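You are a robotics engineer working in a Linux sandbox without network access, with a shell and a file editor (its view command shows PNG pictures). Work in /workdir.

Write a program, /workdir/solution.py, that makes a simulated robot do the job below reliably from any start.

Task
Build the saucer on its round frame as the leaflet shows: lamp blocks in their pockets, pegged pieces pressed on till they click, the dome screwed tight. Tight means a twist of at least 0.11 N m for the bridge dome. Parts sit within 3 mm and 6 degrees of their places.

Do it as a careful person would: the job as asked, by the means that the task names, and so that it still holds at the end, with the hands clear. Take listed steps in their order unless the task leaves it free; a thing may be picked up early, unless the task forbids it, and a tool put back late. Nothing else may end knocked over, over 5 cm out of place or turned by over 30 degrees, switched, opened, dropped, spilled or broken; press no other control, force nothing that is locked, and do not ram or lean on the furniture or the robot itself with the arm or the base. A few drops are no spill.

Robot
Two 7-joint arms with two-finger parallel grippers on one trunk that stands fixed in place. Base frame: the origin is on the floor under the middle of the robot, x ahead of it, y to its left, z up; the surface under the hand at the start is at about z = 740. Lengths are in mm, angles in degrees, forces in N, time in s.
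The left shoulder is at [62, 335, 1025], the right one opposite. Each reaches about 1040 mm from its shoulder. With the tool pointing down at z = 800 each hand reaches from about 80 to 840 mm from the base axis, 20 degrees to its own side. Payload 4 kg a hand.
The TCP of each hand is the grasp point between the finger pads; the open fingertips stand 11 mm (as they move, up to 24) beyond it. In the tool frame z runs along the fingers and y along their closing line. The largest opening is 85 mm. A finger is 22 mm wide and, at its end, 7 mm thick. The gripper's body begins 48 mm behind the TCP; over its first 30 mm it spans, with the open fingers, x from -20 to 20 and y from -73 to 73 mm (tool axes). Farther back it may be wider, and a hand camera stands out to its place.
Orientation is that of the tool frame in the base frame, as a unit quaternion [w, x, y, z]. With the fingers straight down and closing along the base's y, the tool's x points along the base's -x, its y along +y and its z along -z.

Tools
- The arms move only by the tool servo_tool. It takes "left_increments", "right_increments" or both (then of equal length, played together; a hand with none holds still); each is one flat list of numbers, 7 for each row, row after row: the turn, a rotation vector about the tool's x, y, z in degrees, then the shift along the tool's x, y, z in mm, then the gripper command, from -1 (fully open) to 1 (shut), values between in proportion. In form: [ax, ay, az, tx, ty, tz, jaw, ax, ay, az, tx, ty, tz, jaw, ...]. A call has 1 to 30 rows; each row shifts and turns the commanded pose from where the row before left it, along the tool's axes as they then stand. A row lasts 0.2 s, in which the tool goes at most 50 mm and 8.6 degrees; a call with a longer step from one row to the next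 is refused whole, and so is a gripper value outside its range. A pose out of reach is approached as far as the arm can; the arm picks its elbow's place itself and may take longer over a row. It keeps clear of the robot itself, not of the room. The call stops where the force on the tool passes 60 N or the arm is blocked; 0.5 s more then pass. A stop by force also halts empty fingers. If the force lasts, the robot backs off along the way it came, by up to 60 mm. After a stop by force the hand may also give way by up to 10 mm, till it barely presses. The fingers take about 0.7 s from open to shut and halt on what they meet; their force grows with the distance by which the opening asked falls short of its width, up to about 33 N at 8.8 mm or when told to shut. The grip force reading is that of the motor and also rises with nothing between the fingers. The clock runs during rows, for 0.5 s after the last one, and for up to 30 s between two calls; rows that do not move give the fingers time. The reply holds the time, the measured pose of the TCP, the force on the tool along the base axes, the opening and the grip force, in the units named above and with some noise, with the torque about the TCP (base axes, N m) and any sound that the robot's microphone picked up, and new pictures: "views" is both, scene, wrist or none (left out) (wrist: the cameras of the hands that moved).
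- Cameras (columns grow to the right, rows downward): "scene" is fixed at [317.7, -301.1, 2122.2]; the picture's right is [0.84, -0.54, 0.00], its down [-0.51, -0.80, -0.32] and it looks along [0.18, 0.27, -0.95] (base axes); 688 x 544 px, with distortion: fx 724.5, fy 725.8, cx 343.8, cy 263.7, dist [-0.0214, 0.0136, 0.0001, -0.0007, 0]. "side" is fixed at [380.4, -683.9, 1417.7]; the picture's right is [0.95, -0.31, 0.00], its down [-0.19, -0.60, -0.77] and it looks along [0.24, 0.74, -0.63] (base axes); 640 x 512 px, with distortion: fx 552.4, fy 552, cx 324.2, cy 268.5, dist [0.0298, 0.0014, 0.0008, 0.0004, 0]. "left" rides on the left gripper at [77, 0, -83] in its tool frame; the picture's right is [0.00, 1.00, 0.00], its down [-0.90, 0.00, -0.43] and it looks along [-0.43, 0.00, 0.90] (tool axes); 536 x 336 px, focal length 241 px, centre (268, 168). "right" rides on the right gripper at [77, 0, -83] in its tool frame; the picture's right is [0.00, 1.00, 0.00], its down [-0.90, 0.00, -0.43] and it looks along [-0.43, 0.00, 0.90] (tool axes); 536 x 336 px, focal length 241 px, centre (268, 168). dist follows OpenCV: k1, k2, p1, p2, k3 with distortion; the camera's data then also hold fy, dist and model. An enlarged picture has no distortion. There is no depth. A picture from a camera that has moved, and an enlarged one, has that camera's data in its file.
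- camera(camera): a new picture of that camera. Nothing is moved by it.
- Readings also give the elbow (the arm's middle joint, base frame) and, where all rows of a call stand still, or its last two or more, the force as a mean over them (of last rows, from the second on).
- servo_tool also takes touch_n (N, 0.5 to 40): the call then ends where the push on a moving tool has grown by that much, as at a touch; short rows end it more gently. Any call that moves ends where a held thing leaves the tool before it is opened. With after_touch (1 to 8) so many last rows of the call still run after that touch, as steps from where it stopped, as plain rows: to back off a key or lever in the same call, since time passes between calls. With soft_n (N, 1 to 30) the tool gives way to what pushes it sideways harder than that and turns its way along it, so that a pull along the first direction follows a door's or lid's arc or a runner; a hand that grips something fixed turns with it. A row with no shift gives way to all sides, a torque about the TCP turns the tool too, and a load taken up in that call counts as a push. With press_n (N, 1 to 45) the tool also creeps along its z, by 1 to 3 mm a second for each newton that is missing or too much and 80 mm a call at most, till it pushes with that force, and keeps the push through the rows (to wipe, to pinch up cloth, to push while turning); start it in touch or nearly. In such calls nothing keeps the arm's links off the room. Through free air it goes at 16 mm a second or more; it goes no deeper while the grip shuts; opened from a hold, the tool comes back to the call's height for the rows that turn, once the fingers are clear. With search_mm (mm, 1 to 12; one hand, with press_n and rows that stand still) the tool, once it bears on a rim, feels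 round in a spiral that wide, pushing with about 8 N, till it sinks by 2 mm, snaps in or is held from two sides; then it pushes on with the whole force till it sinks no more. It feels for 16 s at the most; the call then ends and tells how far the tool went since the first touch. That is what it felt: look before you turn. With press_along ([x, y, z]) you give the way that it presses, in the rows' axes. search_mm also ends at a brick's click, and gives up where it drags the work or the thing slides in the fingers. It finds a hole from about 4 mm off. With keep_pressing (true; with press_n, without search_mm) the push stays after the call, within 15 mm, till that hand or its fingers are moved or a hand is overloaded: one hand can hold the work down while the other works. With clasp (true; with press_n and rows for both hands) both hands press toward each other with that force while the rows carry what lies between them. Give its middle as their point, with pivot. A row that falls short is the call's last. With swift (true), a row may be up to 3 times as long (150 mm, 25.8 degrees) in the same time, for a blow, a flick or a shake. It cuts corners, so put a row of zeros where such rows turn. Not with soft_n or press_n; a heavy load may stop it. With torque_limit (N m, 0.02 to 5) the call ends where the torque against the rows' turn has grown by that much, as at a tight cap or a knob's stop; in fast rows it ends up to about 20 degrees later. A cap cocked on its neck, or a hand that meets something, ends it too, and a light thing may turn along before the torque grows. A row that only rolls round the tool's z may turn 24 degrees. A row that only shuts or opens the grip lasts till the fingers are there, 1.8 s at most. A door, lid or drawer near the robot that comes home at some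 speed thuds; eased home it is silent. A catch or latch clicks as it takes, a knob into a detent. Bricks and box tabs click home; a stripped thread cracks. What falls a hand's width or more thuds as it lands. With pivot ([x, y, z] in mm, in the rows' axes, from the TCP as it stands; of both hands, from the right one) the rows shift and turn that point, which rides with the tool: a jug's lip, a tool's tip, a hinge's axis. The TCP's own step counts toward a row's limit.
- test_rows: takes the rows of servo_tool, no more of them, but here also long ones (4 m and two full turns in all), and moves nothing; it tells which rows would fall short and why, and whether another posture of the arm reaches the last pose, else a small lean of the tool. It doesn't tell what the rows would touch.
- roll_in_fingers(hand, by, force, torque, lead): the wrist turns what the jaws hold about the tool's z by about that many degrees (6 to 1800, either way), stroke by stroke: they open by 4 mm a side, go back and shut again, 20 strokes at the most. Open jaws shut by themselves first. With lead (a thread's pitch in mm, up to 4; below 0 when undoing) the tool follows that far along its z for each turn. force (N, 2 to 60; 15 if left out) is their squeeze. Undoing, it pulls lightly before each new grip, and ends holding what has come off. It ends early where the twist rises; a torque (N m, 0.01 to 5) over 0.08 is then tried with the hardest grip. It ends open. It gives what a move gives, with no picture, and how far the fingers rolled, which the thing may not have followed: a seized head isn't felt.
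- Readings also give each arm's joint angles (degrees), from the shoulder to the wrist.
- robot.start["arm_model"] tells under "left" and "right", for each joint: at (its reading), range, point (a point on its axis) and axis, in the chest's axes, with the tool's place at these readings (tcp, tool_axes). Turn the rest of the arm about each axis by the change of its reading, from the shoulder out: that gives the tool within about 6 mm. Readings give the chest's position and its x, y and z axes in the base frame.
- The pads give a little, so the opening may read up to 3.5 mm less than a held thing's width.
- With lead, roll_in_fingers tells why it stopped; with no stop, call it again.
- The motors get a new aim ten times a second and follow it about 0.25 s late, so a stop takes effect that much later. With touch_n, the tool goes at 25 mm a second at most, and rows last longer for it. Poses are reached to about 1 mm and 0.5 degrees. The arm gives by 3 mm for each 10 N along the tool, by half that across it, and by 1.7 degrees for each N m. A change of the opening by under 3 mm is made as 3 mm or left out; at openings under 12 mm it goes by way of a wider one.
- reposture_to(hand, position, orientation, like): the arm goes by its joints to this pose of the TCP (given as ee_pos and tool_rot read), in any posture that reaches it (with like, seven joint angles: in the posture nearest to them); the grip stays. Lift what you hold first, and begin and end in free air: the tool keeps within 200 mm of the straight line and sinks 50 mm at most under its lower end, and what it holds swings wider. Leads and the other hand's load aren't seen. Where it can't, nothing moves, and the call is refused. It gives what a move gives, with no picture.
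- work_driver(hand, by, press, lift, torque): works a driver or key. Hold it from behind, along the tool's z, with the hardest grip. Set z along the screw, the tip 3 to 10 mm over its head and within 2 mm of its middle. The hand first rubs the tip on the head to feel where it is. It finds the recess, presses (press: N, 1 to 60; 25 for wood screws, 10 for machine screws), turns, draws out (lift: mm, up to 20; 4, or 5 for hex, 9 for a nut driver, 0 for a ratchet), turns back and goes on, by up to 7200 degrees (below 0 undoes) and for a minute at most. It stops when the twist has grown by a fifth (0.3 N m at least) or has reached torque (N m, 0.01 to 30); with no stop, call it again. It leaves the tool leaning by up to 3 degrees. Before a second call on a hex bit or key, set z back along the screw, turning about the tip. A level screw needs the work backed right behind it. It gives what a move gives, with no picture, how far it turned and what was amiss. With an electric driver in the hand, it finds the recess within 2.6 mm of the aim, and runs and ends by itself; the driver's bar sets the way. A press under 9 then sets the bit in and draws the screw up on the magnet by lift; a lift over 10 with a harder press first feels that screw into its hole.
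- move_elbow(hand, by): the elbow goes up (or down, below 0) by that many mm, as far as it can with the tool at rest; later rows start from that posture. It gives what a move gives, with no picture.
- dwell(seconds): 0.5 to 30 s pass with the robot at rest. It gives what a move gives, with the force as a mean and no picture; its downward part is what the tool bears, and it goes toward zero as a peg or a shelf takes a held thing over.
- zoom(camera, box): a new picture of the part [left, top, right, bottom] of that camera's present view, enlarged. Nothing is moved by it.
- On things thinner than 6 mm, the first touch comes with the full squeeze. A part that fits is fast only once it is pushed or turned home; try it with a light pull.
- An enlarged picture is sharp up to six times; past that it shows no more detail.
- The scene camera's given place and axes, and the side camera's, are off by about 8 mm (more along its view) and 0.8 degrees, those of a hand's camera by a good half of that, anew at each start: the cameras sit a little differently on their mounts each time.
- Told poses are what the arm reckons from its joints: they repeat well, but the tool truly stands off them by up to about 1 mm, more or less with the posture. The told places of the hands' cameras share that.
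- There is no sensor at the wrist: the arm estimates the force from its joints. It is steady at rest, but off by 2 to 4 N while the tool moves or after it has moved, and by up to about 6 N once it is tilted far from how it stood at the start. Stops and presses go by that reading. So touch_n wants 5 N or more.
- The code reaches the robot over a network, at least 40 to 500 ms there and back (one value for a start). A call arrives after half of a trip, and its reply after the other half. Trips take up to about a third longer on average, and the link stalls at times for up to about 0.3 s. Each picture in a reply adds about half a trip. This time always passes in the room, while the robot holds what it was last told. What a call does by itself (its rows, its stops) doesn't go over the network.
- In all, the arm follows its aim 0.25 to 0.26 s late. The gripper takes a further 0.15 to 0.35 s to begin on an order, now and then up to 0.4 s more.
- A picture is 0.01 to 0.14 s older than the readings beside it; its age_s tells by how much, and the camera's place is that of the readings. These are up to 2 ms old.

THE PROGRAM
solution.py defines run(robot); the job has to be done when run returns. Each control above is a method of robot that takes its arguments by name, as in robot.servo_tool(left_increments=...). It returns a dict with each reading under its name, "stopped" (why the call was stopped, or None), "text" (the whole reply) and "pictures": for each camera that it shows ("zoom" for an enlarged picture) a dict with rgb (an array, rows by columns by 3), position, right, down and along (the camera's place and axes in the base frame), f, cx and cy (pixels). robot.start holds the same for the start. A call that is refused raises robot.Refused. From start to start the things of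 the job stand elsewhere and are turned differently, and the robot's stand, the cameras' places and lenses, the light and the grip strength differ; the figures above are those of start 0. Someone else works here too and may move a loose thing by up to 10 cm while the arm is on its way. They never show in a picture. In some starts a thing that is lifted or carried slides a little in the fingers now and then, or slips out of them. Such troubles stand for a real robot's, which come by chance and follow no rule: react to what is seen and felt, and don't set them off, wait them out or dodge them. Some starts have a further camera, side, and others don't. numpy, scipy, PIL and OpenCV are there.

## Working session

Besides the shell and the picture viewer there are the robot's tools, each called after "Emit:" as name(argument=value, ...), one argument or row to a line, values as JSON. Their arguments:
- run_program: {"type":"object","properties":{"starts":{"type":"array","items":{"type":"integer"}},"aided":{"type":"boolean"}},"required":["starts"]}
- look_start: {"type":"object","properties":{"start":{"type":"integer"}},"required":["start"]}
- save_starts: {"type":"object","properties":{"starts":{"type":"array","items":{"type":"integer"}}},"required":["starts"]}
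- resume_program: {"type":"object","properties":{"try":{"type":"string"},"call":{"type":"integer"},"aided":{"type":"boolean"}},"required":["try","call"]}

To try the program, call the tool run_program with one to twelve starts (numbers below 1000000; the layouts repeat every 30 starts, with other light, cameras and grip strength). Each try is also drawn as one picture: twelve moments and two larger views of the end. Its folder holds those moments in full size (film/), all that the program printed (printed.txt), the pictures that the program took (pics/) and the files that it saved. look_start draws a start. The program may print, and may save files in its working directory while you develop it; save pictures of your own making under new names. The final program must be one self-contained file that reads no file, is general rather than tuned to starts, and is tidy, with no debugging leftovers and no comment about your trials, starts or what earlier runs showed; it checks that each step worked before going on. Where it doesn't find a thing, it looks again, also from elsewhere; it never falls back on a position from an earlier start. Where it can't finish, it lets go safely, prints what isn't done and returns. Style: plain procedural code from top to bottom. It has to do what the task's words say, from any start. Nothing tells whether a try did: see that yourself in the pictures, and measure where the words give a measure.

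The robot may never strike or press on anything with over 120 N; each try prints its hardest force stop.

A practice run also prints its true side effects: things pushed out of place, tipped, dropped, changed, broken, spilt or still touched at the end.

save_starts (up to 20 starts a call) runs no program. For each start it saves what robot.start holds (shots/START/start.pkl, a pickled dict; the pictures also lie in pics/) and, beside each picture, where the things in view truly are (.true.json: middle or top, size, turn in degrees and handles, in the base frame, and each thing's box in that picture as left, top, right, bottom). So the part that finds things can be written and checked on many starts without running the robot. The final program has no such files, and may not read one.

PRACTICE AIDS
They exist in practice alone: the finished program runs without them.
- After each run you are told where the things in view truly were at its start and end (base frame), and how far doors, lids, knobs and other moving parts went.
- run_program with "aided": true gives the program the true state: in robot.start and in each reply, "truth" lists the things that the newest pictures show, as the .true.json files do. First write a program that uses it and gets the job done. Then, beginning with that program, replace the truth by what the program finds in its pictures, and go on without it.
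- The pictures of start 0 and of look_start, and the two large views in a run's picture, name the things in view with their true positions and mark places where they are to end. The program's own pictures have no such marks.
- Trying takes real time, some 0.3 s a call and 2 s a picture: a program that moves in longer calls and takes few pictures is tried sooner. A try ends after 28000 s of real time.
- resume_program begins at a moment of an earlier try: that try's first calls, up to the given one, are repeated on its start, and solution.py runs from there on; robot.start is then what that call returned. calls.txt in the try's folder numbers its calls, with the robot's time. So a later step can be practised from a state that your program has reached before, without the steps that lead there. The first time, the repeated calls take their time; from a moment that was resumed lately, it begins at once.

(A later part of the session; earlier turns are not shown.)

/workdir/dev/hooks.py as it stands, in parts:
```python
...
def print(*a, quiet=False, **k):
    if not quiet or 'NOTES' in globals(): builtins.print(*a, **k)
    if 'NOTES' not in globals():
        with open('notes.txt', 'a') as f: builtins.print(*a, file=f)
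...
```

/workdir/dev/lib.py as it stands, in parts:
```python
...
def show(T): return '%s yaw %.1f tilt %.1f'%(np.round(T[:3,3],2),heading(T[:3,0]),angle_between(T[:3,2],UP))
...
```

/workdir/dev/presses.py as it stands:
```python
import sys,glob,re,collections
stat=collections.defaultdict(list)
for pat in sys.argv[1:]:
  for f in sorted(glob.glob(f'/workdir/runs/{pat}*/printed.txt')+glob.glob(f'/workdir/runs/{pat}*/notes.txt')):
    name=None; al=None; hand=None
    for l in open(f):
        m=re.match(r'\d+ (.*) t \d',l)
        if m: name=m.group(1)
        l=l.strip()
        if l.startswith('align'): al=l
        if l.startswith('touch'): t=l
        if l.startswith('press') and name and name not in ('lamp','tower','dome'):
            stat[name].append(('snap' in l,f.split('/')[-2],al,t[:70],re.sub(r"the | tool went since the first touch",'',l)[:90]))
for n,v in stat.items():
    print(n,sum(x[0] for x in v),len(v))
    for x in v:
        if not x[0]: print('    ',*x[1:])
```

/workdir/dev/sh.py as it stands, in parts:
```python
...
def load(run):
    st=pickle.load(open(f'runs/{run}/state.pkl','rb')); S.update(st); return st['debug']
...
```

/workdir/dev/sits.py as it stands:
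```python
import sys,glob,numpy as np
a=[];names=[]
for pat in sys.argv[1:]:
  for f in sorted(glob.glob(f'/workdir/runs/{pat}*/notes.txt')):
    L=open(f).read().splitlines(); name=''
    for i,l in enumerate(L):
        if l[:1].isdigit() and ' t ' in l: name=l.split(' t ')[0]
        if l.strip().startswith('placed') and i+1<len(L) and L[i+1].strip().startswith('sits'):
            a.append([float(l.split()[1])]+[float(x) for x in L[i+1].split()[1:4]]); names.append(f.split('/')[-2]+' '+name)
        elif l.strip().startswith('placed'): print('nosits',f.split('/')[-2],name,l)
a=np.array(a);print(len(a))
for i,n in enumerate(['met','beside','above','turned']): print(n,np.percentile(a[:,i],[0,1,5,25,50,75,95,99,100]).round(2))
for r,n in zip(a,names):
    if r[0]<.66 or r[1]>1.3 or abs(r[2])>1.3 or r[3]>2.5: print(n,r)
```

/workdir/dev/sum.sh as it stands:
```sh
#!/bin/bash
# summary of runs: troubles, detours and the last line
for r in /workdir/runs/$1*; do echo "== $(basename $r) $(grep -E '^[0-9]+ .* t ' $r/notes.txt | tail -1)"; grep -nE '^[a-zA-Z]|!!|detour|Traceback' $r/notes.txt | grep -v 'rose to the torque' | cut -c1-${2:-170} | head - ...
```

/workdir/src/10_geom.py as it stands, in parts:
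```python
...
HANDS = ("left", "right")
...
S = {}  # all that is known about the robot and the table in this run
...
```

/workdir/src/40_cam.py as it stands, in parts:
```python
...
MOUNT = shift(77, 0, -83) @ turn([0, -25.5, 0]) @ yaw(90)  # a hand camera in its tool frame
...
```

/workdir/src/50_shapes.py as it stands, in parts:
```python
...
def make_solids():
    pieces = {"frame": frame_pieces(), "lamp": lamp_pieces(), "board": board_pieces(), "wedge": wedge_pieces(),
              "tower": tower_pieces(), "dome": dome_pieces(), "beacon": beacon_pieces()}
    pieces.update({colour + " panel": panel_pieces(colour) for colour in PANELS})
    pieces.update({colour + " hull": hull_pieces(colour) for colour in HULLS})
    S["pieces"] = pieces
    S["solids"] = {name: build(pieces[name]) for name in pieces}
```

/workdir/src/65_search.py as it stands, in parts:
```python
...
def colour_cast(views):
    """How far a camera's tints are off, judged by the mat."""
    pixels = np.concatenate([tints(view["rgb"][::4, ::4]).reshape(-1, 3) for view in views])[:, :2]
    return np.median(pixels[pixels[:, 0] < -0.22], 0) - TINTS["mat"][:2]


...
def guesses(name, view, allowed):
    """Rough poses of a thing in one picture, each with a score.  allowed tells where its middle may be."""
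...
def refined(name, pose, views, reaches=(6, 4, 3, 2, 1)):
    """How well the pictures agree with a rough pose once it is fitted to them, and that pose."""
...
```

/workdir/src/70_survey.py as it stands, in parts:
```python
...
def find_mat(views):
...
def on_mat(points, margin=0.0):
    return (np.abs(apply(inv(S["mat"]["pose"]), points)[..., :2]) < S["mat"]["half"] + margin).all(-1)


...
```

Emit:
run_program(
  starts=[13,11,15,20,18,24,0,16],
)

```text
start 13: the program ran to its end; ended at 1624 s after 757 calls; force stops 0; side effects: none; picture: runs/025_start13/film.png
truly, at the start (base frame, mm): window lamp block middle [530.0, -47.0, 756.0], turned -101.0 degrees; window lamp block middle [523.0, -12.0, 756.0], turned 28.0 degrees; window lamp block middle [487.0, -100.0, 756.0], turned -68.0 degrees; window lamp block middle [469.0, -8.0, 744.0], turned -103.0 degrees; window lamp block middle [534.0, -170.0, 756.0], turned -177.0 degrees; window lamp block middle [493.0, -166.0, 756.0], turned 154.0 degrees; bridge tower middle [659.0, -282.0, 768.0], turned -11.0 degrees; red hatch deck panel middle [638.0, 224.0, 757.0], turned -126.0 degrees; yellow hatch deck panel middle [535.0, 363.0, 757.0], turned 178.0 degrees; blue hatch deck panel middle [810.0, 355.0, 755.0], turned -37.0 degrees; green hatch deck panel middle [636.0, 368.0, 757.0], turned 64.0 degrees; orange hatch deck panel middle [731.0, 221.0, 757.0], turned 8.0 degrees; black hatch deck panel middle [540.0, 220.0, 757.0], turned -53.0 degrees; purple band hull piece middle [854.0, -298.0, 754.0], turned 31.0 degrees; white band hull piece middle [493.0, -273.0, 764.0], turned 116.0 degrees; teal band hull piece middle [671.0, -192.0, 764.0], turned 84.0 degrees
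truly, at the end (base frame, mm): window lamp block middle [661.0, 104.0, 759.0], turned -174.0 degrees; window lamp block middle [588.0, 54.0, 759.0], turned 62.0 degrees; window lamp block middle [661.0, -84.0, 759.0], turned -6.0 degrees; window lamp block middle [588.0, -34.0, 759.0], turned 118.0 degrees; window lamp block middle [742.0, -50.0, 759.0], turned -130.0 degrees; window lamp block middle [743.0, 70.0, 759.0], turned 130.0 degrees; bridge tower middle [671.0, 10.0, 776.0], turned 169.0 degrees; red hatch deck panel middle [742.0, 72.0, 766.0], turned -90.0 degrees; yellow hatch deck panel middle [660.0, 98.0, 765.0], turned -90.0 degrees; blue hatch deck panel middle [592.0, 59.0, 766.0], turned -90.0 degrees; green hatch deck panel middle [592.0, -38.0, 765.0], turned -90.0 degrees; orange hatch deck panel middle [659.0, -78.0, 766.0], turned -90.0 degrees; black hatch deck panel middle [741.0, -52.0, 766.0], turned -90.0 degrees; purple band hull piece middle [686.0, 48.0, 772.0], turned -90.0 degrees; white band hull piece middle [627.0, 10.0, 773.0], turned -90.0 degrees; teal band hull piece middle [686.0, -28.0, 772.0], turned -90.0 degrees
the frame was not found
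purple hull: it can't be made out in the fingers
The saucer is built.

start 11: the program ran to its end; ended at 1359 s after 658 calls; force stops 0; side effects: none; picture: runs/025_start11/film.png
truly, at the start (base frame, mm): window lamp block middle [369.0, 52.0, 746.0], turned 95.0 degrees; window lamp block middle [405.0, 97.0, 756.0], turned -121.0 degrees; window lamp block middle [406.0, 31.0, 756.0], turned 0.0 degrees; window lamp block middle [403.0, -43.0, 756.0], turned 83.0 degrees; window lamp block middle [368.0, -40.0, 752.0], turned -147.0 degrees; window lamp block middle [371.0, -82.0, 753.0], turned -166.0 degrees; bridge tower middle [518.0, -423.0, 765.0], turned 93.0 degrees; red hatch deck panel middle [538.0, 224.0, 757.0], turned -126.0 degrees; yellow hatch deck panel middle [405.0, 360.0, 757.0], turned 77.0 degrees; blue hatch deck panel middle [671.0, 380.0, 757.0], turned 55.0 degrees; green hatch deck panel middle [535.0, 397.0, 757.0], turned -159.0 degrees; orange hatch deck panel middle [674.0, 246.0, 757.0], turned 66.0 degrees; black hatch deck panel middle [440.0, 220.0, 757.0], turned -53.0 degrees; purple band hull piece middle [637.0, -205.0, 764.0], turned -155.0 degrees; white band hull piece middle [401.0, -189.0, 764.0], turned 137.0 degrees; teal band hull piece middle [537.0, -205.0, 764.0], turned -22.0 degrees
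truly, at the end (base frame, mm): window lamp block middle [643.0, -50.0, 759.0], turned 50.0 degrees; window lamp block middle [561.0, 104.0, 759.0], turned -174.0 degrees; window lamp block middle [488.0, 54.0, 759.0], turned 62.0 degrees; window lamp block middle [642.0, 71.0, 759.0], turned -50.0 degrees; window lamp block middle [560.0, -84.0, 759.0], turned 174.0 degrees; window lamp block middle [487.0, -35.0, 759.0], turned 118.0 degrees; bridge tower middle [571.0, 10.0, 776.0], turned 3.0 degrees; red hatch deck panel middle [641.0, 72.0, 765.0], turned -90.0 degrees; yellow hatch deck panel middle [559.0, 98.0, 766.0], turned -90.0 degrees; blue hatch deck panel middle [491.0, 58.0, 765.0], turned -90.0 degrees; green hatch deck panel middle [492.0, -39.0, 765.0], turned -90.0 degrees; orange hatch deck panel middle [560.0, -78.0, 765.0], turned -90.0 degrees; black hatch deck panel middle [641.0, -52.0, 765.0], turned -90.0 degrees; purple band hull piece middle [585.0, 49.0, 772.0], turned -90.0 degrees; white band hull piece middle [527.0, 10.0, 772.0], turned -90.0 degrees; teal band hull piece middle [586.0, -28.0, 772.0], turned -90.0 degrees
The saucer is built.

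start 15: the program ran to its end; ended at 1640 s after 721 calls; force stops 0; side effects: none; picture: runs/025_start15/film.png
truly, at the start (base frame, mm): window lamp block middle [483.0, 54.0, 756.0], turned 24.0 degrees; window lamp block middle [525.0, 0.0, 756.0], turned 71.0 degrees; window lamp block middle [515.0, 141.0, 756.0], turned -158.0 degrees; window lamp block middle [484.0, 26.0, 756.0], turned -168.0 degrees; window lamp block middle [471.0, -214.0, 753.0], turned -146.0 degrees; window lamp block middle [506.0, -45.0, 756.0], turned 0.0 degrees; bridge tower middle [730.0, -280.0, 768.0], turned -164.0 degrees; red hatch deck panel middle [616.0, 267.0, 757.0], turned 87.0 degrees; yellow hatch deck panel middle [535.0, 413.0, 757.0], turned 178.0 degrees; blue hatch deck panel middle [810.0, 439.0, 755.0], turned -105.0 degrees; green hatch deck panel middle [647.0, 406.0, 757.0], turned 95.0 degrees; orange hatch deck panel middle [769.0, 309.0, 757.0], turned -175.0 degrees; black hatch deck panel middle [484.0, 254.0, 757.0], turned -32.0 degrees; purple band hull piece middle [789.0, -136.0, 764.0], turned 141.0 degrees; white band hull piece middle [540.0, -154.0, 764.0], turned 87.0 degrees; teal band hull piece middle [637.0, -155.0, 764.0], turned -22.0 degrees
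truly, at the end (base frame, mm): window lamp block middle [742.0, 121.0, 759.0], turned -50.0 degrees; window lamp block middle [661.0, 154.0, 759.0], turned 6.0 degrees; window lamp block middle [587.0, 15.0, 759.0], turned 118.0 degrees; window lamp block middle [742.0, -1.0, 759.0], turned -130.0 degrees; window lamp block middle [661.0, -33.0, 759.0], turned -6.0 degrees; window lamp block middle [587.0, 104.0, 759.0], turned 62.0 degrees; bridge tower middle [670.0, 60.0, 776.0], turned -134.0 degrees; red hatch deck panel middle [741.0, 122.0, 765.0], turned -90.0 degrees; yellow hatch deck panel middle [660.0, 148.0, 766.0], turned -90.0 degrees; blue hatch deck panel middle [591.0, 109.0, 765.0], turned -90.0 degrees; green hatch deck panel middle [591.0, 11.0, 766.0], turned -90.0 degrees; orange hatch deck panel middle [660.0, -28.0, 765.0], turned -90.0 degrees; black hatch deck panel middle [741.0, -2.0, 766.0], turned -90.0 degrees; purple band hull piece middle [685.0, 99.0, 772.0], turned -90.0 degrees; white band hull piece middle [627.0, 60.0, 772.0], turned -90.0 degrees; teal band hull piece middle [685.0, 22.0, 772.0], turned -90.0 degrees
lamp: it is no longer where it was
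The saucer is built.

start 20: the program ran to its end; ended at 1653 s after 709 calls; force stops 0; side effects: none; picture: runs/025_start20/film.png
truly, at the start (base frame, mm): window lamp block middle [365.0, 153.0, 756.0], turned -115.0 degrees; window lamp block middle [317.0, 59.0, 746.0], turned -110.0 degrees; window lamp block middle [317.0, 151.0, 744.0], turned -91.0 degrees; window lamp block middle [329.0, 110.0, 756.0], turned 63.0 degrees; window lamp block middle [364.0, -55.0, 756.0], turned -21.0 degrees; window lamp block middle [317.0, -93.0, 744.0], turned 89.0 degrees; bridge tower middle [562.0, -378.0, 764.0], turned 170.0 degrees; red hatch deck panel middle [488.0, 274.0, 757.0], turned -126.0 degrees; yellow hatch deck panel middle [385.0, 413.0, 757.0], turned 178.0 degrees; blue hatch deck panel middle [619.0, 426.0, 757.0], turned 54.0 degrees; green hatch deck panel middle [486.0, 418.0, 757.0], turned 64.0 degrees; orange hatch deck panel middle [663.0, 283.0, 754.0], turned 170.0 degrees; black hatch deck panel middle [390.0, 270.0, 757.0], turned -53.0 degrees; purple band hull piece middle [647.0, -116.0, 764.0], turned -80.0 degrees; white band hull piece middle [351.0, -204.0, 764.0], turned 175.0 degrees; teal band hull piece middle [500.0, -140.0, 764.0], turned 59.0 degrees
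truly, at the end (base frame, mm): window lamp block middle [510.0, 154.0, 759.0], turned -174.0 degrees; window lamp block middle [593.0, 0.0, 759.0], turned -130.0 degrees; window lamp block middle [437.0, 16.0, 759.0], turned -62.0 degrees; window lamp block middle [593.0, 120.0, 759.0], turned -51.0 degrees; window lamp block middle [437.0, 105.0, 759.0], turned 62.0 degrees; window lamp block middle [510.0, -33.0, 759.0], turned 174.0 degrees; bridge tower middle [520.0, 61.0, 776.0], turned 80.0 degrees; red hatch deck panel middle [591.0, 122.0, 766.0], turned -90.0 degrees; yellow hatch deck panel middle [509.0, 148.0, 766.0], turned -90.0 degrees; blue hatch deck panel middle [441.0, 108.0, 765.0], turned -90.0 degrees; green hatch deck panel middle [441.0, 12.0, 766.0], turned -90.0 degrees; orange hatch deck panel middle [509.0, -28.0, 766.0], turned -90.0 degrees; black hatch deck panel middle [591.0, -2.0, 765.0], turned -90.0 degrees; purple band hull piece middle [535.0, 99.0, 772.0], turned -90.0 degrees; white band hull piece middle [477.0, 60.0, 773.0], turned -90.0 degrees; teal band hull piece middle [535.0, 22.0, 772.0], turned -90.0 degrees
The saucer is built.

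start 18: the program ran to its end; ended at 1522 s after 646 calls; force stops 0; side effects: none; picture: runs/025_start18/film.png
truly, at the start (base frame, mm): window lamp block middle [356.0, 65.0, 756.0], turned 0.0 degrees; window lamp block middle [376.0, 23.0, 756.0], turned 131.0 degrees; window lamp block middle [333.0, 26.0, 756.0], turned 26.0 degrees; window lamp block middle [319.0, -70.0, 752.0], turned 19.0 degrees; window lamp block middle [361.0, -26.0, 756.0], turned -157.0 degrees; window lamp block middle [319.0, -126.0, 752.0], turned -38.0 degrees; bridge tower middle [545.0, -390.0, 768.0], turned -90.0 degrees; red hatch deck panel middle [488.0, 174.0, 757.0], turned -126.0 degrees; yellow hatch deck panel middle [347.0, 321.0, 757.0], turned -156.0 degrees; blue hatch deck panel middle [672.0, 326.0, 754.0], turned 75.0 degrees; green hatch deck panel middle [486.0, 318.0, 757.0], turned 64.0 degrees; orange hatch deck panel middle [634.0, 185.0, 757.0], turned 18.0 degrees; black hatch deck panel middle [390.0, 170.0, 757.0], turned -53.0 degrees; purple band hull piece middle [610.0, -236.0, 764.0], turned -156.0 degrees; white band hull piece middle [317.0, -378.0, 761.0], turned -85.0 degrees; teal band hull piece middle [404.0, -242.0, 764.0], turned 156.0 degrees
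truly, at the end (base frame, mm): window lamp block middle [510.0, 54.0, 759.0], turned 6.0 degrees; window lamp block middle [437.0, 4.0, 759.0], turned -118.0 degrees; window lamp block middle [592.0, 21.0, 759.0], turned -50.0 degrees; window lamp block middle [438.0, -84.0, 759.0], turned -62.0 degrees; window lamp block middle [593.0, -100.0, 759.0], turned -130.0 degrees; window lamp block middle [511.0, -133.0, 759.0], turned -6.0 degrees; bridge tower middle [521.0, -39.0, 776.0], turned -90.0 degrees; red hatch deck panel middle [591.0, 23.0, 765.0], turned -90.0 degrees; yellow hatch deck panel middle [509.0, 49.0, 766.0], turned -90.0 degrees; blue hatch deck panel middle [441.0, 8.0, 765.0], turned -90.0 degrees; green hatch deck panel middle [442.0, -89.0, 765.0], turned -90.0 degrees; orange hatch deck panel middle [510.0, -128.0, 765.0], turned -90.0 degrees; black hatch deck panel middle [592.0, -101.0, 765.0], turned -90.0 degrees; purple band hull piece middle [535.0, -1.0, 773.0], turned -90.0 degrees; white band hull piece middle [477.0, -40.0, 772.0], turned -90.0 degrees; teal band hull piece middle [536.0, -78.0, 772.0], turned -90.0 degrees
The saucer is built.

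start 24: the program ran to its end; ended at 1460 s after 715 calls; force stops 0; side effects: none; picture: runs/025_start24/film.png
truly, at the start (base frame, mm): window lamp block middle [356.0, 115.0, 756.0], turned 0.0 degrees; window lamp block middle [356.0, 73.0, 756.0], turned 0.0 degrees; window lamp block middle [333.0, 27.0, 756.0], turned -137.0 degrees; window lamp block middle [356.0, -11.0, 756.0], turned 0.0 degrees; window lamp block middle [317.0, -86.0, 744.0], turned -103.0 degrees; window lamp block middle [300.0, -364.0, 746.0], turned -50.0 degrees; bridge tower middle [545.0, -340.0, 768.0], turned -90.0 degrees; red hatch deck panel middle [488.0, 224.0, 757.0], turned -126.0 degrees; yellow hatch deck panel middle [385.0, 363.0, 757.0], turned 178.0 degrees; blue hatch deck panel middle [656.0, 423.0, 753.0], turned -33.0 degrees; green hatch deck panel middle [498.0, 424.0, 757.0], turned -49.0 degrees; orange hatch deck panel middle [688.0, 271.0, 753.0], turned -93.0 degrees; black hatch deck panel middle [352.0, 232.0, 757.0], turned -63.0 degrees; purple band hull piece middle [677.0, -377.0, 761.0], turned 106.0 degrees; white band hull piece middle [357.0, -181.0, 764.0], turned 23.0 degrees; teal band hull piece middle [487.0, -205.0, 764.0], turned -22.0 degrees
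truly, at the end (base frame, mm): window lamp block middle [437.0, 54.0, 759.0], turned 62.0 degrees; window lamp block middle [511.0, 104.0, 759.0], turned 6.0 degrees; window lamp block middle [592.0, -51.0, 759.0], turned -130.0 degrees; window lamp block middle [592.0, 71.0, 759.0], turned -50.0 degrees; window lamp block middle [511.0, -84.0, 759.0], turned 174.0 degrees; window lamp block middle [437.0, -34.0, 759.0], turned -62.0 degrees; bridge tower middle [520.0, 9.0, 776.0], turned -90.0 degrees; red hatch deck panel middle [591.0, 72.0, 765.0], turned -90.0 degrees; yellow hatch deck panel middle [510.0, 98.0, 765.0], turned -90.0 degrees; blue hatch deck panel middle [441.0, 58.0, 765.0], turned -90.0 degrees; green hatch deck panel middle [441.0, -39.0, 765.0], turned -90.0 degrees; orange hatch deck panel middle [510.0, -78.0, 765.0], turned -90.0 degrees; black hatch deck panel middle [591.0, -52.0, 765.0], turned -90.0 degrees; purple band hull piece middle [535.0, 48.0, 772.0], turned -90.0 degrees; white band hull piece middle [477.0, 10.0, 773.0], turned -90.0 degrees; teal band hull piece middle [535.0, -28.0, 772.0], turned -90.0 degrees
lamp: it is no longer where it was
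The saucer is built.

start 0: the program ran to its end; ended at 1727 s after 781 calls; force stops 0; side effects: none; picture: runs/025_start0/film.png
truly, at the start (base frame, mm): window lamp block middle [469.0, 439.0, 744.0], turned 80.0 degrees; window lamp block middle [466.0, -70.0, 744.0], turned 56.0 degrees; window lamp block middle [459.0, 154.0, 744.0], turned 37.0 degrees; window lamp block middle [498.0, 73.0, 756.0], turned -156.0 degrees; window lamp block middle [483.0, -9.0, 756.0], turned -59.0 degrees; window lamp block middle [517.0, 159.0, 756.0], turned -134.0 degrees; bridge tower middle [688.0, -330.0, 768.0], turned 158.0 degrees; red hatch deck panel middle [638.0, 274.0, 757.0], turned -126.0 degrees; yellow hatch deck panel middle [535.0, 413.0, 757.0], turned 178.0 degrees; blue hatch deck panel middle [790.0, 458.0, 757.0], turned 88.0 degrees; green hatch deck panel middle [642.0, 480.0, 757.0], turned 106.0 degrees; orange hatch deck panel middle [731.0, 270.0, 757.0], turned 8.0 degrees; black hatch deck panel middle [502.0, 271.0, 757.0], turned 73.0 degrees; purple band hull piece middle [774.0, -177.0, 764.0], turned 90.0 degrees; white band hull piece middle [539.0, -155.0, 764.0], turned 87.0 degrees; teal band hull piece middle [637.0, -155.0, 764.0], turned -22.0 degrees
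truly, at the end (base frame, mm): window lamp block middle [658.0, -33.0, 759.0], turned 173.0 degrees; window lamp block middle [586.0, 17.0, 759.0], turned -63.0 degrees; window lamp block middle [741.0, -1.0, 759.0], turned -131.0 degrees; window lamp block middle [661.0, 154.0, 759.0], turned -175.0 degrees; window lamp block middle [742.0, 120.0, 759.0], turned -51.0 degrees; window lamp block middle [587.0, 105.0, 759.0], turned -118.0 degrees; bridge tower middle [669.0, 61.0, 776.0], turned -172.0 degrees; red hatch deck panel middle [741.0, 121.0, 765.0], turned -91.0 degrees; yellow hatch deck panel middle [660.0, 149.0, 766.0], turned -91.0 degrees; blue hatch deck panel middle [591.0, 110.0, 766.0], turned -91.0 degrees; green hatch deck panel middle [590.0, 12.0, 765.0], turned -91.0 degrees; orange hatch deck panel middle [658.0, -28.0, 765.0], turned -91.0 degrees; black hatch deck panel middle [740.0, -2.0, 766.0], turned -91.0 degrees; purple band hull piece middle [685.0, 99.0, 772.0], turned -91.0 degrees; white band hull piece middle [626.0, 61.0, 772.0], turned -91.0 degrees; teal band hull piece middle [684.0, 22.0, 772.0], turned -90.0 degrees
white hull: it does not lie right in the fingers
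The saucer is built.

start 16: the program ran to its end; ended at 1576 s after 655 calls; force stops 0; side effects: none; picture: runs/025_start16/film.png
truly, at the start (base frame, mm): window lamp block middle [430.0, 206.0, 756.0], turned -1.0 degrees; window lamp block middle [454.0, 15.0, 756.0], turned -142.0 degrees; window lamp block middle [435.0, -117.0, 756.0], turned -31.0 degrees; window lamp block middle [431.0, -167.0, 756.0], turned -32.0 degrees; window lamp block middle [419.0, -224.0, 746.0], turned 109.0 degrees; window lamp block middle [459.0, -71.0, 756.0], turned 66.0 degrees; bridge tower middle [649.0, -466.0, 768.0], turned -28.0 degrees; red hatch deck panel middle [588.0, 124.0, 757.0], turned -126.0 degrees; yellow hatch deck panel middle [443.0, 299.0, 757.0], turned 28.0 degrees; blue hatch deck panel middle [777.0, 263.0, 754.0], turned -20.0 degrees; green hatch deck panel middle [586.0, 268.0, 757.0], turned 64.0 degrees; orange hatch deck panel middle [681.0, 120.0, 757.0], turned 8.0 degrees; black hatch deck panel middle [490.0, 120.0, 757.0], turned -53.0 degrees; purple band hull piece middle [717.0, -318.0, 764.0], turned 92.0 degrees; white band hull piece middle [489.0, -305.0, 764.0], turned 87.0 degrees; teal band hull piece middle [587.0, -305.0, 764.0], turned -22.0 degrees
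truly, at the end (base frame, mm): window lamp block middle [611.0, 3.0, 759.0], turned 5.0 degrees; window lamp block middle [691.0, -151.0, 759.0], turned -131.0 degrees; window lamp block middle [692.0, -31.0, 759.0], turned -50.0 degrees; window lamp block middle [536.0, -133.0, 759.0], turned -62.0 degrees; window lamp block middle [608.0, -184.0, 759.0], turned 174.0 degrees; window lamp block middle [537.0, -44.0, 759.0], turned 61.0 degrees; bridge tower middle [619.0, -90.0, 776.0], turned 153.0 degrees; red hatch deck panel middle [691.0, -29.0, 765.0], turned -91.0 degrees; yellow hatch deck panel middle [610.0, -2.0, 765.0], turned -91.0 degrees; blue hatch deck panel middle [541.0, -40.0, 765.0], turned -91.0 degrees; green hatch deck panel middle [540.0, -138.0, 766.0], turned -91.0 degrees; orange hatch deck panel middle [607.0, -178.0, 766.0], turned -91.0 degrees; black hatch deck panel middle [689.0, -153.0, 765.0], turned -91.0 degrees; purple band hull piece middle [635.0, -52.0, 772.0], turned -91.0 degrees; white band hull piece middle [576.0, -89.0, 772.0], turned -91.0 degrees; teal band hull piece middle [634.0, -129.0, 772.0], turned -91.0 degrees
lamp: it is no longer where it was
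The saucer is built.
```

```bash
cd /workdir; dev/sum.sh 025 200; python3 dev/sits.py 025; python3 dev/presses.py 025 | cut -c1-220; head -20 runs/025_start13/notes.txt | cut -c1-200; grep -h "^    frame" runs/025*/notes.txt | awk 'NF==6 && $3 ~ /^\[[0-9][0-9][0-9]/' 
```

```text
== 025_start0 20 review t 1631.8
99:    detour [('left', 24, 24.0, [523.0, -23.0, 752.0], 25)]
130:    detour [('left', 24, 21.0, [523.0, -22.0, 752.0], 25)]
161:    detour [('right', 12.4, 30.0, [526.0, -49.0, 754.0], 90)]
170:    detour [('right', 24, 18.0, [521.0, -44.0, 752.0], 25)]
397:white hull: it does not lie right in the fingers
423:    detour [('right', 45.2, 4.0, [571.0, -84.0, 750.0], 0)]
499:    detour [('right', 32, 0, [537.0, -60.0, 749.0], 0)]
592:The saucer is built.
== 025_start11 20 review t 1278.1
77:    detour [('left', 24, 18.0, [423.0, 96.0, 749.0], 0)]
481:    detour [('right', 13.6, 15.0, [469.0, -129.0, 749.0], 0)]
545:The saucer is built.
== 025_start13 20 review t 1534.1
1:the frame was not found
146:    detour [('right', 24, 21.0, [522.0, -73.0, 751.0], 25)]
223:    detour [('left', 45.8, 33.0, [500.0, -72.0, 756.0], 8)]
391:    detour [('right', 45.2, 40.0, [608.0, -200.0, 749.0], 0)]
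396:purple hull: it can't be made out in the fingers
470:    detour [('right', 32, 34.0, [526.0, -80.0, 749.0], 0)]
562:The saucer is built.
== 025_start15 20 review t 1551.1
39:lamp: it is no longer where it was
228:    detour [('left', 45.8, 27.0, [639.0, 376.0, 757.0], 8)]
404:    detour [('right', 45.2, 9.0, [572.0, -84.0, 749.0], 0)]
480:    detour [('right', 32, 0, [529.0, -61.0, 749.0], 0)]
517:    detour [('right', 13.6, 28.0, [541.0, -49.0, 749.0], 0)]
581:The saucer is built.
== 025_start16 20 review t 1481.1
61:    detour [('right', 24, 24.0, [485.0, -198.0, 749.0], 0)]
92:lamp: it is no longer where it was
442:    detour [('right', 32, 24.5, [476.0, 9.0, 749.0], 0)]
534:The saucer is built.
== 025_start18 20 review t 1435.8
381:    detour [('right', 27.5, 12.0, [342.0, 124.0, 887.0], 51), ('left', 26, 10, [489.0, 110.0, 750.0], 0)]
525:The saucer is built.
== 025_start20 20 review t 1559.9
60:    detour [('left', 24, 21.0, [373.0, 157.0, 749.0], 0)]
131:    detour [('right', 24, 18.0, [371.0, -43.0, 751.0], 25)]
162:    detour [('left', 24, 18.0, [371.0, -112.0, 751.0], 25)]
407:    detour [('right', 27.5, 12.0, [494.0, -197.0, 887.0], 51), ('left', 26, 10, [458.0, -240.0, 750.0], 0)]
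553:The saucer is built.
== 025_start24 20 review t 1380.2
121:    detour [('right', 24, 21.0, [372.0, 95.0, 751.0], 25)]
151:    detour [('right', 24, 33.5, [371.0, -89.0, 759.0], 120)]
160:    detour [('right', 24, 18.0, [371.0, 96.0, 751.0], 25)]
171:lamp: it is no longer where it was
561:The saucer is built.
276
met [0.68 0.71 0.76 0.86 0.91 0.95 0.98 0.99 0.99]
beside [0.01 0.05 0.07 0.17 0.3  0.46 0.77 1.05 1.29]
above [-1.12 -0.59 -0.49 -0.17  0.08  0.68  1.21  1.68  2.71]
turned [0.04 0.1  0.16 0.31 0.58 0.93 1.65 2.17 2.93]
025_start0 9 red panel [0.89 0.59 1.41 1.72]
025_start0 10 black panel [0.87 0.43 1.47 0.61]
025_start0 11 orange panel [0.84 1.29 1.84 2.04]
025_start13 11 orange panel [0.82 0.95 2.71 2.55]
025_start13 11 orange panel [0.87 0.09 1.81 0.3 ]
025_start13 16 wedge [0.81 0.52 1.35 1.13]
025_start13 20 review [0.89 0.14 1.23 2.59]
025_start15 19 beacon [0.83 0.36 1.54 1.6 ]
025_start15 20 review [0.87 0.15 1.64 1.63]
025_start16 11 orange panel [0.93 0.55 1.57 0.9 ]
025_start16 20 review [0.7  0.07 1.37 1.89]
025_start18 7 yellow panel [0.86 0.4  1.43 1.07]
025_start20 14 white hull [0.94 0.27 0.69 2.93]
board 8 8
yellow panel 8 9
     025_start11 align 0.3 10.23 0.35 touch True [0.34, 0.14, 6.43] [0.0, 1.5, 0.9] [] 530.8 press 20 ['left: [-3.0, 0.8, -0.1]'] [-1.6, 1.7, 0.1] 46.0 540.6
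blue panel 8 9
     025_start0 align 0.44 9.83 0.38 touch True [-0.12, -0.32, 6.03] [0.4, -0.4, -0.4] [] 753.1 press 20 ['left: [1.8, 1.3, -5.0]'] [1.2, -0.6, -0.6] 46.0 770.8
red panel 8 8
black panel 8 9
     025_start0 align 0.28 10.42 0.31 touch True [-0.05, -0.23, 5.54] [1.2, 0.4, 0.3] [] 867.5 press 20 ['left: [-0.9, 0.2, -4.4]'] [4.3, -1.6, 0.1] 46.0 875.5
orange panel 8 9
     025_start16 align 0.36 10.1 0.14 touch True [0.22, -0.47, 6.38] [-0.4, 2.0, 0.0] [] 832.7 press 20 ['left: [-1.7, 1.0, -4.7]'] [0.2, 0.7, -0.4] 46.4 846.1
green panel 8 8
teal hull 8 8
white hull 8 9
     025_start15 align 0.49 18.08 0.58 touch True [-0.26, 0.77, 5.49] [-0.7, -0.6, 2.1] [] 1001.7 press 20 ['right: [-0.6, -0.8, -1.2]'] [1.3, 0.2, -0.7] 45.2 1009.4
purple hull 8 9
     025_start11 align 0.84 17.65 0.26 touch True [-0.08, -0.02, 13.74] [0.2, -1.5, 0.5] [] 884.0 press 20 ['right: [1.1, -2.6, -8.5]'] [-1.9, -0.4, 1.0] 45.2 890.8
wedge 8 8
beacon 8 8
the frame was not found
    frame 0.56 [676.06, 14.89, 741.56] 0.15
    left 8 [2.12, 5.31, -8.47, 0.02, 0.56, -0.19, -5.48, -4.93, 0.48, -0.1, 0.06, 0.14] 0.91
    right 5 [2.3, 1.25, -13.51, -0.2, -0.02, -0.18, -0.61, 0.64, -1.36, -0.06, -0.0, 0.04] 0.64
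    found yellow panel 0.7 [540.49, 362.06, 755.85] 1.94
    found blue panel 0.77 [813.48, 351.72, 749.41] 8.19
    inspect red panel left 0.9 [0.9, 0.9, 0.45, 0.39] [637.79, 221.87, 758.31] 0.41
    found red panel 0.64 [637.79, 221.86, 758.3] 0.0
    found orange panel 0.78 [736.25, 223.14, 757.85] 1.15
    found green panel 0.72 [638.02, 361.78, 756.49] 2.69
    inspect teal hull right 0.93 [0.93, 0.93, 0.47, 0.46] [669.42, -188.78, 762.71] 0.54
    found teal hull 0.65 [669.4, -188.78, 762.73] 0.0
    found purple hull 0.8 [851.12, -297.95, 750.61] 3.46
    inspect black panel left 0.92 [0.92, 0.92, 0.44, 0.43] [539.71, 222.08, 758.11] 0.32
    found black panel 0.67 [539.71, 222.08, 758.1] 0.0
    found white hull 0.78 [494.56, -272.36, 761.98] 1.07
    found tower 0.78 [660.35, -281.35, 777.74] 0.53
    inspect board right 0.82 [0.82, 0.81, 0.67, 0.64, 0.64, 0.63, 0.44, 0.36] [674.41, -421.56, 753.0] 25.86
    mat 0.65 [0.0, 0.06, -0.0]
    found board 0.68 [674.41, -421.55, 753.0] 25.73
    frame 0.48 [677.87, 56.87, 752.24] -0.98
    frame 0.69 [670.7, 60.15, 750.21] -0.65
    frame 0.6 [571.06, 10.42, 749.97] -0.19
    frame 0.56 [676.06, 14.89, 741.56] 0.15
    frame 0.68 [671.62, 60.2, 747.61] 0.09
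    frame 0.8 [670.89, 59.58, 749.74] 0.0
    frame 0.5 [619.38, -94.0, 749.64] 0.46
    frame 0.57 [520.95, -37.26, 751.02] 0.17
    frame 0.7 [520.97, 58.18, 747.19] -0.41
    frame 0.55 [524.44, 10.2, 747.72] -0.1
    frame 0.79 [519.91, 10.48, 749.34] -0.09
```

```bash
cd /workdir && grep -HE "^    (left|right) [0-9] \[" runs/02[0125]*/notes.txt | sed -e 's/runs\///; s/\/notes.txt://' | python3 -c "
import sys,re,numpy as np
seen={}
for l in sys.stdin:
    w=l.split(); v=eval(l[l.index('['):l.index(']')+1]); seen[(w[0].split('_')[1],w[1])]=(int(w[2]),v,float(w[-1]))
a=np.array([v[1] for v in seen.values()]); print(len(a)); print(a.std(0).round(2)); print(np.abs(a).max(0))
for k,v in seen.items():
    if v[0]<8 or v[2]>1.1 or abs(v[1][2])>9: print(k,v)
"; cat shots/13/pics/000_right.json | head -50; cat shots/13/pics/000_right.true.json | head -c 600
```

```text
60
[2.51 2.73 5.2  0.23 0.25 0.23 2.78 2.09 0.84 0.05 0.03 0.27]
[ 7.69  6.16 13.51  0.63  0.63  0.56  7.26  7.9   1.8   0.26  0.09  0.94]
('start1', 'left') (8, [2.3, 5.69, -9.69, 0.25, 0.09, -0.05, -1.3, 2.23, 0.21, 0.05, -0.01, -0.32], 0.38)
('start12', 'right') (8, [0.69, -1.06, 10.45, 0.03, -0.37, 0.08, -0.1, 0.66, -1.11, 0.01, 0.02, 0.1], 0.37)
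('start13', 'right') (5, [2.3, 1.25, -13.51, -0.2, -0.02, -0.18, -0.61, 0.64, -1.36, -0.06, -0.0, 0.04], 0.64)
('start16', 'right') (8, [-1.52, 1.65, -5.81, 0.12, 0.26, -0.56, -0.62, 0.09, -1.29, -0.26, -0.08, 0.8], 1.78)
('start0', 'left') (8, [-1.4, 2.62, 9.61, -0.39, 0.18, 0.0, -7.02, 4.04, 0.85, -0.01, 0.0, 0.94], 0.43)
{"position": [443.3, -161.0, 1083.6], "right": [-0.0033, 1.0, -0.0005], "down": [0.9026, 0.0032, 0.4306], "along": [0.4306, 0.001, -0.9026], "f": 240.7, "cx": 268.0, "cy": 168.0, "age_s": 0.033}{"time_s": 0.0, "things": [{"name": "window lamp block", "centre": [530.0, -47.0, 756.0], "size": [24.0, 9.0, 13.0], "yaw": -101.0, "tilt": 0, "foot_top_z": [750.0, 763.0], "box": [336, 117, 356, 128]}, {"name": "window lamp block", "centre": [523.0, -12.0, 756.0], "size": [24.0, 9.0, 13.0], "yaw": 28.0, "tilt": 0, "foot_top_z": [750.0, 763.0], "box": [365, 108, 378, 127]}, {"name": "window lamp block", "centre": [487.0, -100.0, 756.0], "size": [24.0, 9.0, 13.0], "yaw": -68.0, "tilt": 0, "foot_top_z": [750.0, 763.0], "box": [302, 85, 322, 98]}, {"name": "window lamp block", "centre": [469.0, -
```

```bash
cd /workdir && cat > dev/t30.py <<'E'
exec(open('/workdir/dev/lib.py').read())
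make_solids()
def first_survey(run):
    with open(f'runs/{run}/debug.pkl','rb') as f: return pickle.load(f)[1]
def clean(V): return [{k:v for k,v in x.items() if k not in ('levels','plans','cast')} for x in V]
if __name__=='__main__':
  for run in ['025_start13','020_start1','020_start12','025_start0','025_start16']:
    V=first_survey(run); st=pickle.load(open(f'runs/{run}/cp00.pkl','rb'))
    for name,mount in (('raw',dict.fromkeys(HANDS,MOUNT)),('cal',st['mount'])):
        views=clean(V); S['mount']=dict(mount); S['table']=740.; S.pop('frame',None)
        S["cast"] = {hand: colour_cast([view for view in views if view["hand"] == hand]) for hand in HANDS}
        find_mat(views)
        G=sorted([(g[0],i,g[1]) for i,v in enumerate(views) for g in guesses('frame',v,lambda p:on_mat(p,-20))],key=lambda g:-g[0])
        print(run,name,show(st['frame']))
        for sc,i,p in G[:5]:
            a=refined('frame',p,views); b=refined('frame',p,[views[i]])
            print('   ',round(float(sc),2),i,show(p),'| all',round(a[0],2),show(a[1]),'| one',round(b[0],2),show(b[1]))
E
OMP_NUM_THREADS=1 python3 dev/t30.py
```

```text
025_start13 raw [669.97  10.6  749.12] yaw 0.3 tilt 0.2
    0.67 6 [671.41  -2.58 750.  ] yaw 0.0 tilt 0.0 | all 0.32 [669.8   -3.6  751.46] yaw -0.6 tilt 0.7 | one 0.45 [670.02  -2.49 749.18] yaw -0.4 tilt 1.1
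    0.65 1 [677.53  26.16 750.  ] yaw -1.1 tilt 0.0 | all 0.35 [674.54  25.22 751.56] yaw -1.5 tilt 0.4 | one 0.48 [676.28  23.19 750.08] yaw -0.6 tilt 1.6
    0.58 1 [677.55  18.62 750.  ] yaw 59.1 tilt 0.0 | all 0.34 [675.77  17.58 748.67] yaw 57.9 tilt 3.1 | one 0.57 [676.07  17.   743.82] yaw 56.1 tilt 1.3
    0.55 3 [672.38  27.94 750.  ] yaw 4.2 tilt 0.0 | all 0.37 [672.    25.85 753.04] yaw 2.5 tilt 1.4 | one 0.56 [673.02  21.45 746.61] yaw 0.4 tilt 1.6
    0.54 8 [662.99   4.82 750.  ] yaw 4.2 tilt 0.0 | all 0.3 [664.69   5.4  750.63] yaw 4.1 tilt 1.4 | one 0.45 [664.03   7.11 748.2 ] yaw 3.6 tilt 2.6
025_start13 cal [669.97  10.6  749.12] yaw 0.3 tilt 0.2
    0.72 1 [672.46  13.47 750.  ] yaw -1.1 tilt 0.0 | all 0.59 [671.64  11.04 752.46] yaw 0.4 tilt 1.1 | one 0.77 [671.97   9.74 751.7 ] yaw 0.3 tilt 0.1
    0.71 6 [666.03   8.85 750.  ] yaw -1.1 tilt 0.0 | all 0.58 [671.02   9.43 749.69] yaw -0.8 tilt 1.6 | one 0.85 [668.75   9.57 748.54] yaw 0.3 tilt 0.2
    0.65 1 [672.48   5.94 750.  ] yaw 59.1 tilt 0.0 | all 0.45 [672.41   9.36 749.44] yaw 56.0 tilt 0.8 | one 0.58 [672.03   9.58 751.26] yaw 56.3 tilt 0.1
    0.61 8 [667.62  11.23 750.  ] yaw 4.2 tilt 0.0 | all 0.53 [670.77   9.55 748.84] yaw 0.6 tilt 1.5 | one 0.85 [668.85  10.98 748.4 ] yaw 0.3 tilt 0.2
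    0.58 3 [666.87   7.67 750.  ] yaw -5.3 tilt 0.0 | all 0.57 [670.79   9.37 749.32] yaw -0.9 tilt 1.6 | one 0.72 [671.75  10.91 750.69] yaw 0.3 tilt 0.2
020_start1 raw [619.92  10.3  749.19] yaw 0.1 tilt 0.0
    0.91 8 [622.49   4.4  750.  ] yaw 0.0 tilt 0.0 | all 0.59 [621.83   7.8  754.17] yaw 0.3 tilt 0.2 | one 0.85 [621.84   7.86 754.04] yaw 0.3 tilt 0.2
    0.83 3 [621.7   22.27 750.  ] yaw -1.1 tilt 0.0 | all 0.43 [621.54  19.48 749.96] yaw -0.8 tilt 2.4 | one 0.84 [624.32  13.23 739.84] yaw -0.1 tilt 0.4
    0.7 3 [621.69  22.28 750.  ] yaw -56.0 tilt 0.0 | all 0.36 [621.68  19.24 749.61] yaw -56.3 tilt 2.1 | one 0.63 [624.33  13.18 739.74] yaw -56.1 tilt 0.3
    0.54 8 [622.52   4.41 750.  ] yaw 109.8 tilt 0.0 | all 0.44 [621.76   7.77 754.23] yaw 112.3 tilt 0.2 | one 0.59 [621.81   7.86 754.1 ] yaw 112.3 tilt 0.2
    0.36 6 [656.31  12.75 749.12] yaw 97.1 tilt 0.0 | all 0.28 [657.24  13.34 749.21] yaw 97.3 tilt 0.7 | one 0.34 [657.25  12.69 749.22] yaw 98.9 tilt 2.9
020_start1 cal [619.92  10.3  749.19] yaw 0.1 tilt 0.0
    0.98 8 [620.37   7.45 750.  ] yaw -1.1 tilt 0.0 | all 0.75 [620.85   9.9  749.59] yaw -0.0 tilt 0.1 | one 0.85 [619.78  10.32 748.93] yaw 0.1 tilt 0.0
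    0.88 3 [616.98  16.76 750.  ] yaw 0.0 tilt 0.0 | all 0.52 [619.2   13.07 749.66] yaw 0.3 tilt 2.1 | one 0.66 [620.03  11.63 749.53] yaw 0.3 tilt 2.5
    0.71 3 [616.97  16.77 750.  ] yaw -56.0 tilt 0.0 | all 0.33 [617.06  16.15 751.19] yaw -55.7 tilt 1.0 | one 0.53 [620.34  10.98 749.7 ] yaw -55.8 tilt 1.5
    0.59 8 [620.39   7.45 750.  ] yaw 54.9 tilt 0.0 | all 0.53 [620.84   9.92 749.59] yaw 56.0 tilt 0.1 | one 0.57 [619.78  10.32 748.92] yaw 56.1 tilt 0.0
    0.35 1 [650.65  -4.19 749.27] yaw 88.7 tilt 0.0 | all 0.29 [650.5   -4.91 748.99] yaw 90.0 tilt 1.6 | one 0.35 [649.57  -6.14 749.69] yaw 88.6 tilt 3.4
020_start12 raw [520.31  60.26 749.53] yaw 0.0 tilt 0.0
    0.99 3 [512.25  66.38 750.  ] yaw -1.1 tilt 0.0 | all 0.65 [517.2   64.42 747.18] yaw -0.3 tilt 0.9 | one 0.83 [517.44  63.83 745.7 ] yaw -0.3 tilt 0.4
    0.88 8 [522.99  64.48 750.  ] yaw 0.0 tilt 0.0 | all 0.65 [517.22  64.58 747.53] yaw -0.3 tilt 1.1 | one 0.85 [518.69  59.01 757.05] yaw 0.1 tilt 0.3
    0.78 3 [512.24  66.4  750.  ] yaw -60.2 tilt 0.0 | all 0.45 [517.38  64.63 747.55] yaw -56.6 tilt 1.2 | one 0.6 [517.45  63.81 745.65] yaw -56.3 tilt 0.4
    0.64 8 [523.01  64.48 750.  ] yaw 59.1 tilt 0.0 | all 0.43 [517.78  64.94 748.82] yaw 56.5 tilt 1.0 | one 0.58 [518.73  59.1  756.88] yaw 56.1 tilt 0.2
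    0.31 2 [462.62 360.46 750.  ] yaw -119.3 tilt 0.0 | all 0.26 [462.77 360.36 750.1 ] yaw -118.5 tilt 2.3 | one 0.26 [462.77 360.36 750.1 ] yaw -118.5 tilt 2.3
020_start12 cal [520.31  60.26 749.53] yaw 0.0 tilt 0.0
    0.84 8 [515.25  56.84 750.  ] yaw -1.1 tilt 0.0 | all 0.83 [520.31  59.51 749.98] yaw -0.0 tilt 0.2 | one 0.85 [520.22  60.11 749.19] yaw 0.1 tilt 0.1
    0.78 3 [514.58  55.37 750.  ] yaw 4.2 tilt 0.0 | all 0.52 [518.41  57.74 750.96] yaw 1.4 tilt 2.6 | one 0.41 [517.45  56.98 750.3 ] yaw 1.6 tilt 5.9
    0.7 3 [514.57  55.39 750.  ] yaw -60.2 tilt 0.0 | all 0.33 [516.99  56.37 750.94] yaw -59.3 tilt 2.8 | one 0.33 [514.31  56.92 752.99] yaw -60.0 tilt 2.7
    0.62 8 [515.25  56.87 750.  ] yaw -115.1 tilt 0.0 | all 0.53 [520.3   59.51 750.  ] yaw -112.0 tilt 0.3 | one 0.54 [520.22  60.06 749.26] yaw -111.9 tilt 0.1
    0.31 4 [361.65 453.18 744.1 ] yaw -115.1 tilt 0.0 | all 0.2 [361.12 453.44 744.7 ] yaw -115.6 tilt 1.0 | one 0.2 [361.12 453.44 744.7 ] yaw -115.6 tilt 1.0
025_start0 raw [669.45  60.69 749.59] yaw 0.1 tilt 0.1
    0.73 6 [671.56  51.35 750.  ] yaw 0.0 tilt 0.0 | all 0.43 [670.7   54.02 751.86] yaw 0.6 tilt 0.7 | one 0.87 [671.11  59.6  745.7 ] yaw -0.2 tilt 0.1
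    0.68 1 [679.62  54.52 750.  ] yaw 0.0 tilt 0.0 | all 0.48 [677.87  56.87 752.24] yaw -1.0 tilt 3.2 | one 0.79 [676.44  60.   757.92] yaw 0.0 tilt 0.9
    0.59 1 [679.63  54.52 750.  ] yaw 59.1 tilt 0.0 | all 0.36 [678.53  56.72 751.72] yaw 57.3 tilt 2.2 | one 0.5 [677.09  59.17 755.76] yaw 57.3 tilt 1.3
    0.57 3 [683.86  56.52 750.  ] yaw 0.0 tilt 0.0 | all 0.5 [677.57  57.83 754.42] yaw -0.8 tilt 2.4 | one 0.7 [677.66  59.   758.49] yaw -0.3 tilt 0.8
    0.51 8 [662.29  56.03 750.  ] yaw 4.2 tilt 0.0 | all 0.32 [663.8   56.04 749.49] yaw 4.2 tilt 1.4 | one 0.71 [669.18  57.   747.31] yaw 0.1 tilt 0.8
025_start0 cal [669.45  60.69 749.59] yaw 0.1 tilt 0.1
    0.8 6 [669.67  59.47 750.  ] yaw -1.1 tilt 0.0 | all 0.69 [671.01  60.42 749.94] yaw -0.1 tilt 0.7 | one 0.86 [669.15  60.81 748.81] yaw 0.0 tilt 0.1
    0.68 1 [667.76  63.73 750.  ] yaw -1.1 tilt 0.0 | all 0.69 [671.02  60.42 749.95] yaw -0.1 tilt 0.7 | one 0.8 [670.9   61.21 751.29] yaw -0.0 tilt 0.3
    0.67 3 [669.46  63.22 750.  ] yaw 0.0 tilt 0.0 | all 0.69 [671.01  60.42 749.94] yaw -0.1 tilt 0.7 | one 0.72 [670.95  60.93 751.27] yaw 0.0 tilt 0.2
    0.61 8 [670.48  56.63 750.  ] yaw -1.1 tilt 0.0 | all 0.69 [671.01  60.42 749.94] yaw -0.1 tilt 0.7 | one 0.83 [668.98  60.5  749.14] yaw 0.1 tilt 0.2
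    0.57 1 [667.77  63.73 750.  ] yaw 54.9 tilt 0.0 | all 0.51 [671.    60.36 749.74] yaw 55.8 tilt 0.7 | one 0.59 [670.9   61.31 751.5 ] yaw 56.0 tilt 0.4
025_start16 raw [620.66 -90.09 749.15] yaw 0.9 tilt 0.4
    0.9 8 [619.54 -94.36 750.  ] yaw 0.0 tilt 0.0 | all 0.5 [619.38 -94.   749.64] yaw 0.5 tilt 1.8 | one 0.86 [621.2  -91.22 743.18] yaw 0.2 tilt 0.3
    0.89 3 [622.19 -93.04 750.  ] yaw 0.0 tilt 0.0 | all 0.42 [624.14 -92.97 749.67] yaw 0.1 tilt 0.9 | one 0.58 [623.72 -91.6  753.05] yaw -0.0 tilt 1.8
    0.67 3 [622.2  -93.04 750.  ] yaw 54.9 tilt 0.0 | all 0.36 [621.56 -93.57 750.36] yaw 54.3 tilt 1.1 | one 0.61 [623.83 -92.36 755.07] yaw 55.8 tilt 0.5
    0.6 8 [619.56 -94.35 750.  ] yaw 114.0 tilt 0.0 | all 0.39 [620.16 -93.01 748.26] yaw 113.0 tilt 1.7 | one 0.58 [621.23 -91.2  743.15] yaw 112.2 tilt 0.3
    0.36 6 [653.23 -91.81 749.28] yaw 92.9 tilt 0.0 | all 0.27 [653.82 -92.99 750.66] yaw 93.4 tilt 0.1 | one 0.31 [651.67 -91.32 749.12] yaw 95.1 tilt 7.3
025_start16 cal [620.66 -90.09 749.15] yaw 0.9 tilt 0.4
    0.88 3 [618.6 -89.6 750. ] yaw 0.0 tilt 0.0 | all 0.62 [619.35 -89.52 748.07] yaw 0.9 tilt 0.2 | one 0.79 [621.82 -90.28 751.2 ] yaw 0.1 tilt 0.1
    0.82 8 [614.1  -95.53 750.  ] yaw 0.0 tilt 0.0 | all 0.38 [614.65 -95.57 751.24] yaw 1.1 tilt 3.4 | one 0.45 [615.92 -94.46 749.07] yaw 1.3 tilt 3.8
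    0.65 3 [618.6  -89.59 750.  ] yaw -60.2 tilt 0.0 | all 0.4 [621.02 -90.6  748.93] yaw -58.4 tilt 1.7 | one 0.52 [621.77 -90.2  751.3 ] yaw -58.3 tilt 0.1
    0.52 8 [614.11 -95.53 750.  ] yaw 54.9 tilt 0.0 | all 0.35 [615.54 -93.11 752.37] yaw 55.4 tilt 2.7 | one 0.36 [615.73 -94.59 749.3 ] yaw 57.2 tilt 3.7
    0.37 6 [670.45 -92.72 748.54] yaw 118.2 tilt 0.0 | all 0.26 [669.7  -93.27 748.18] yaw 118.4 tilt 0.6 | one 0.29 [670.84 -92.97 748.78] yaw 117.9 tilt 1.4
```

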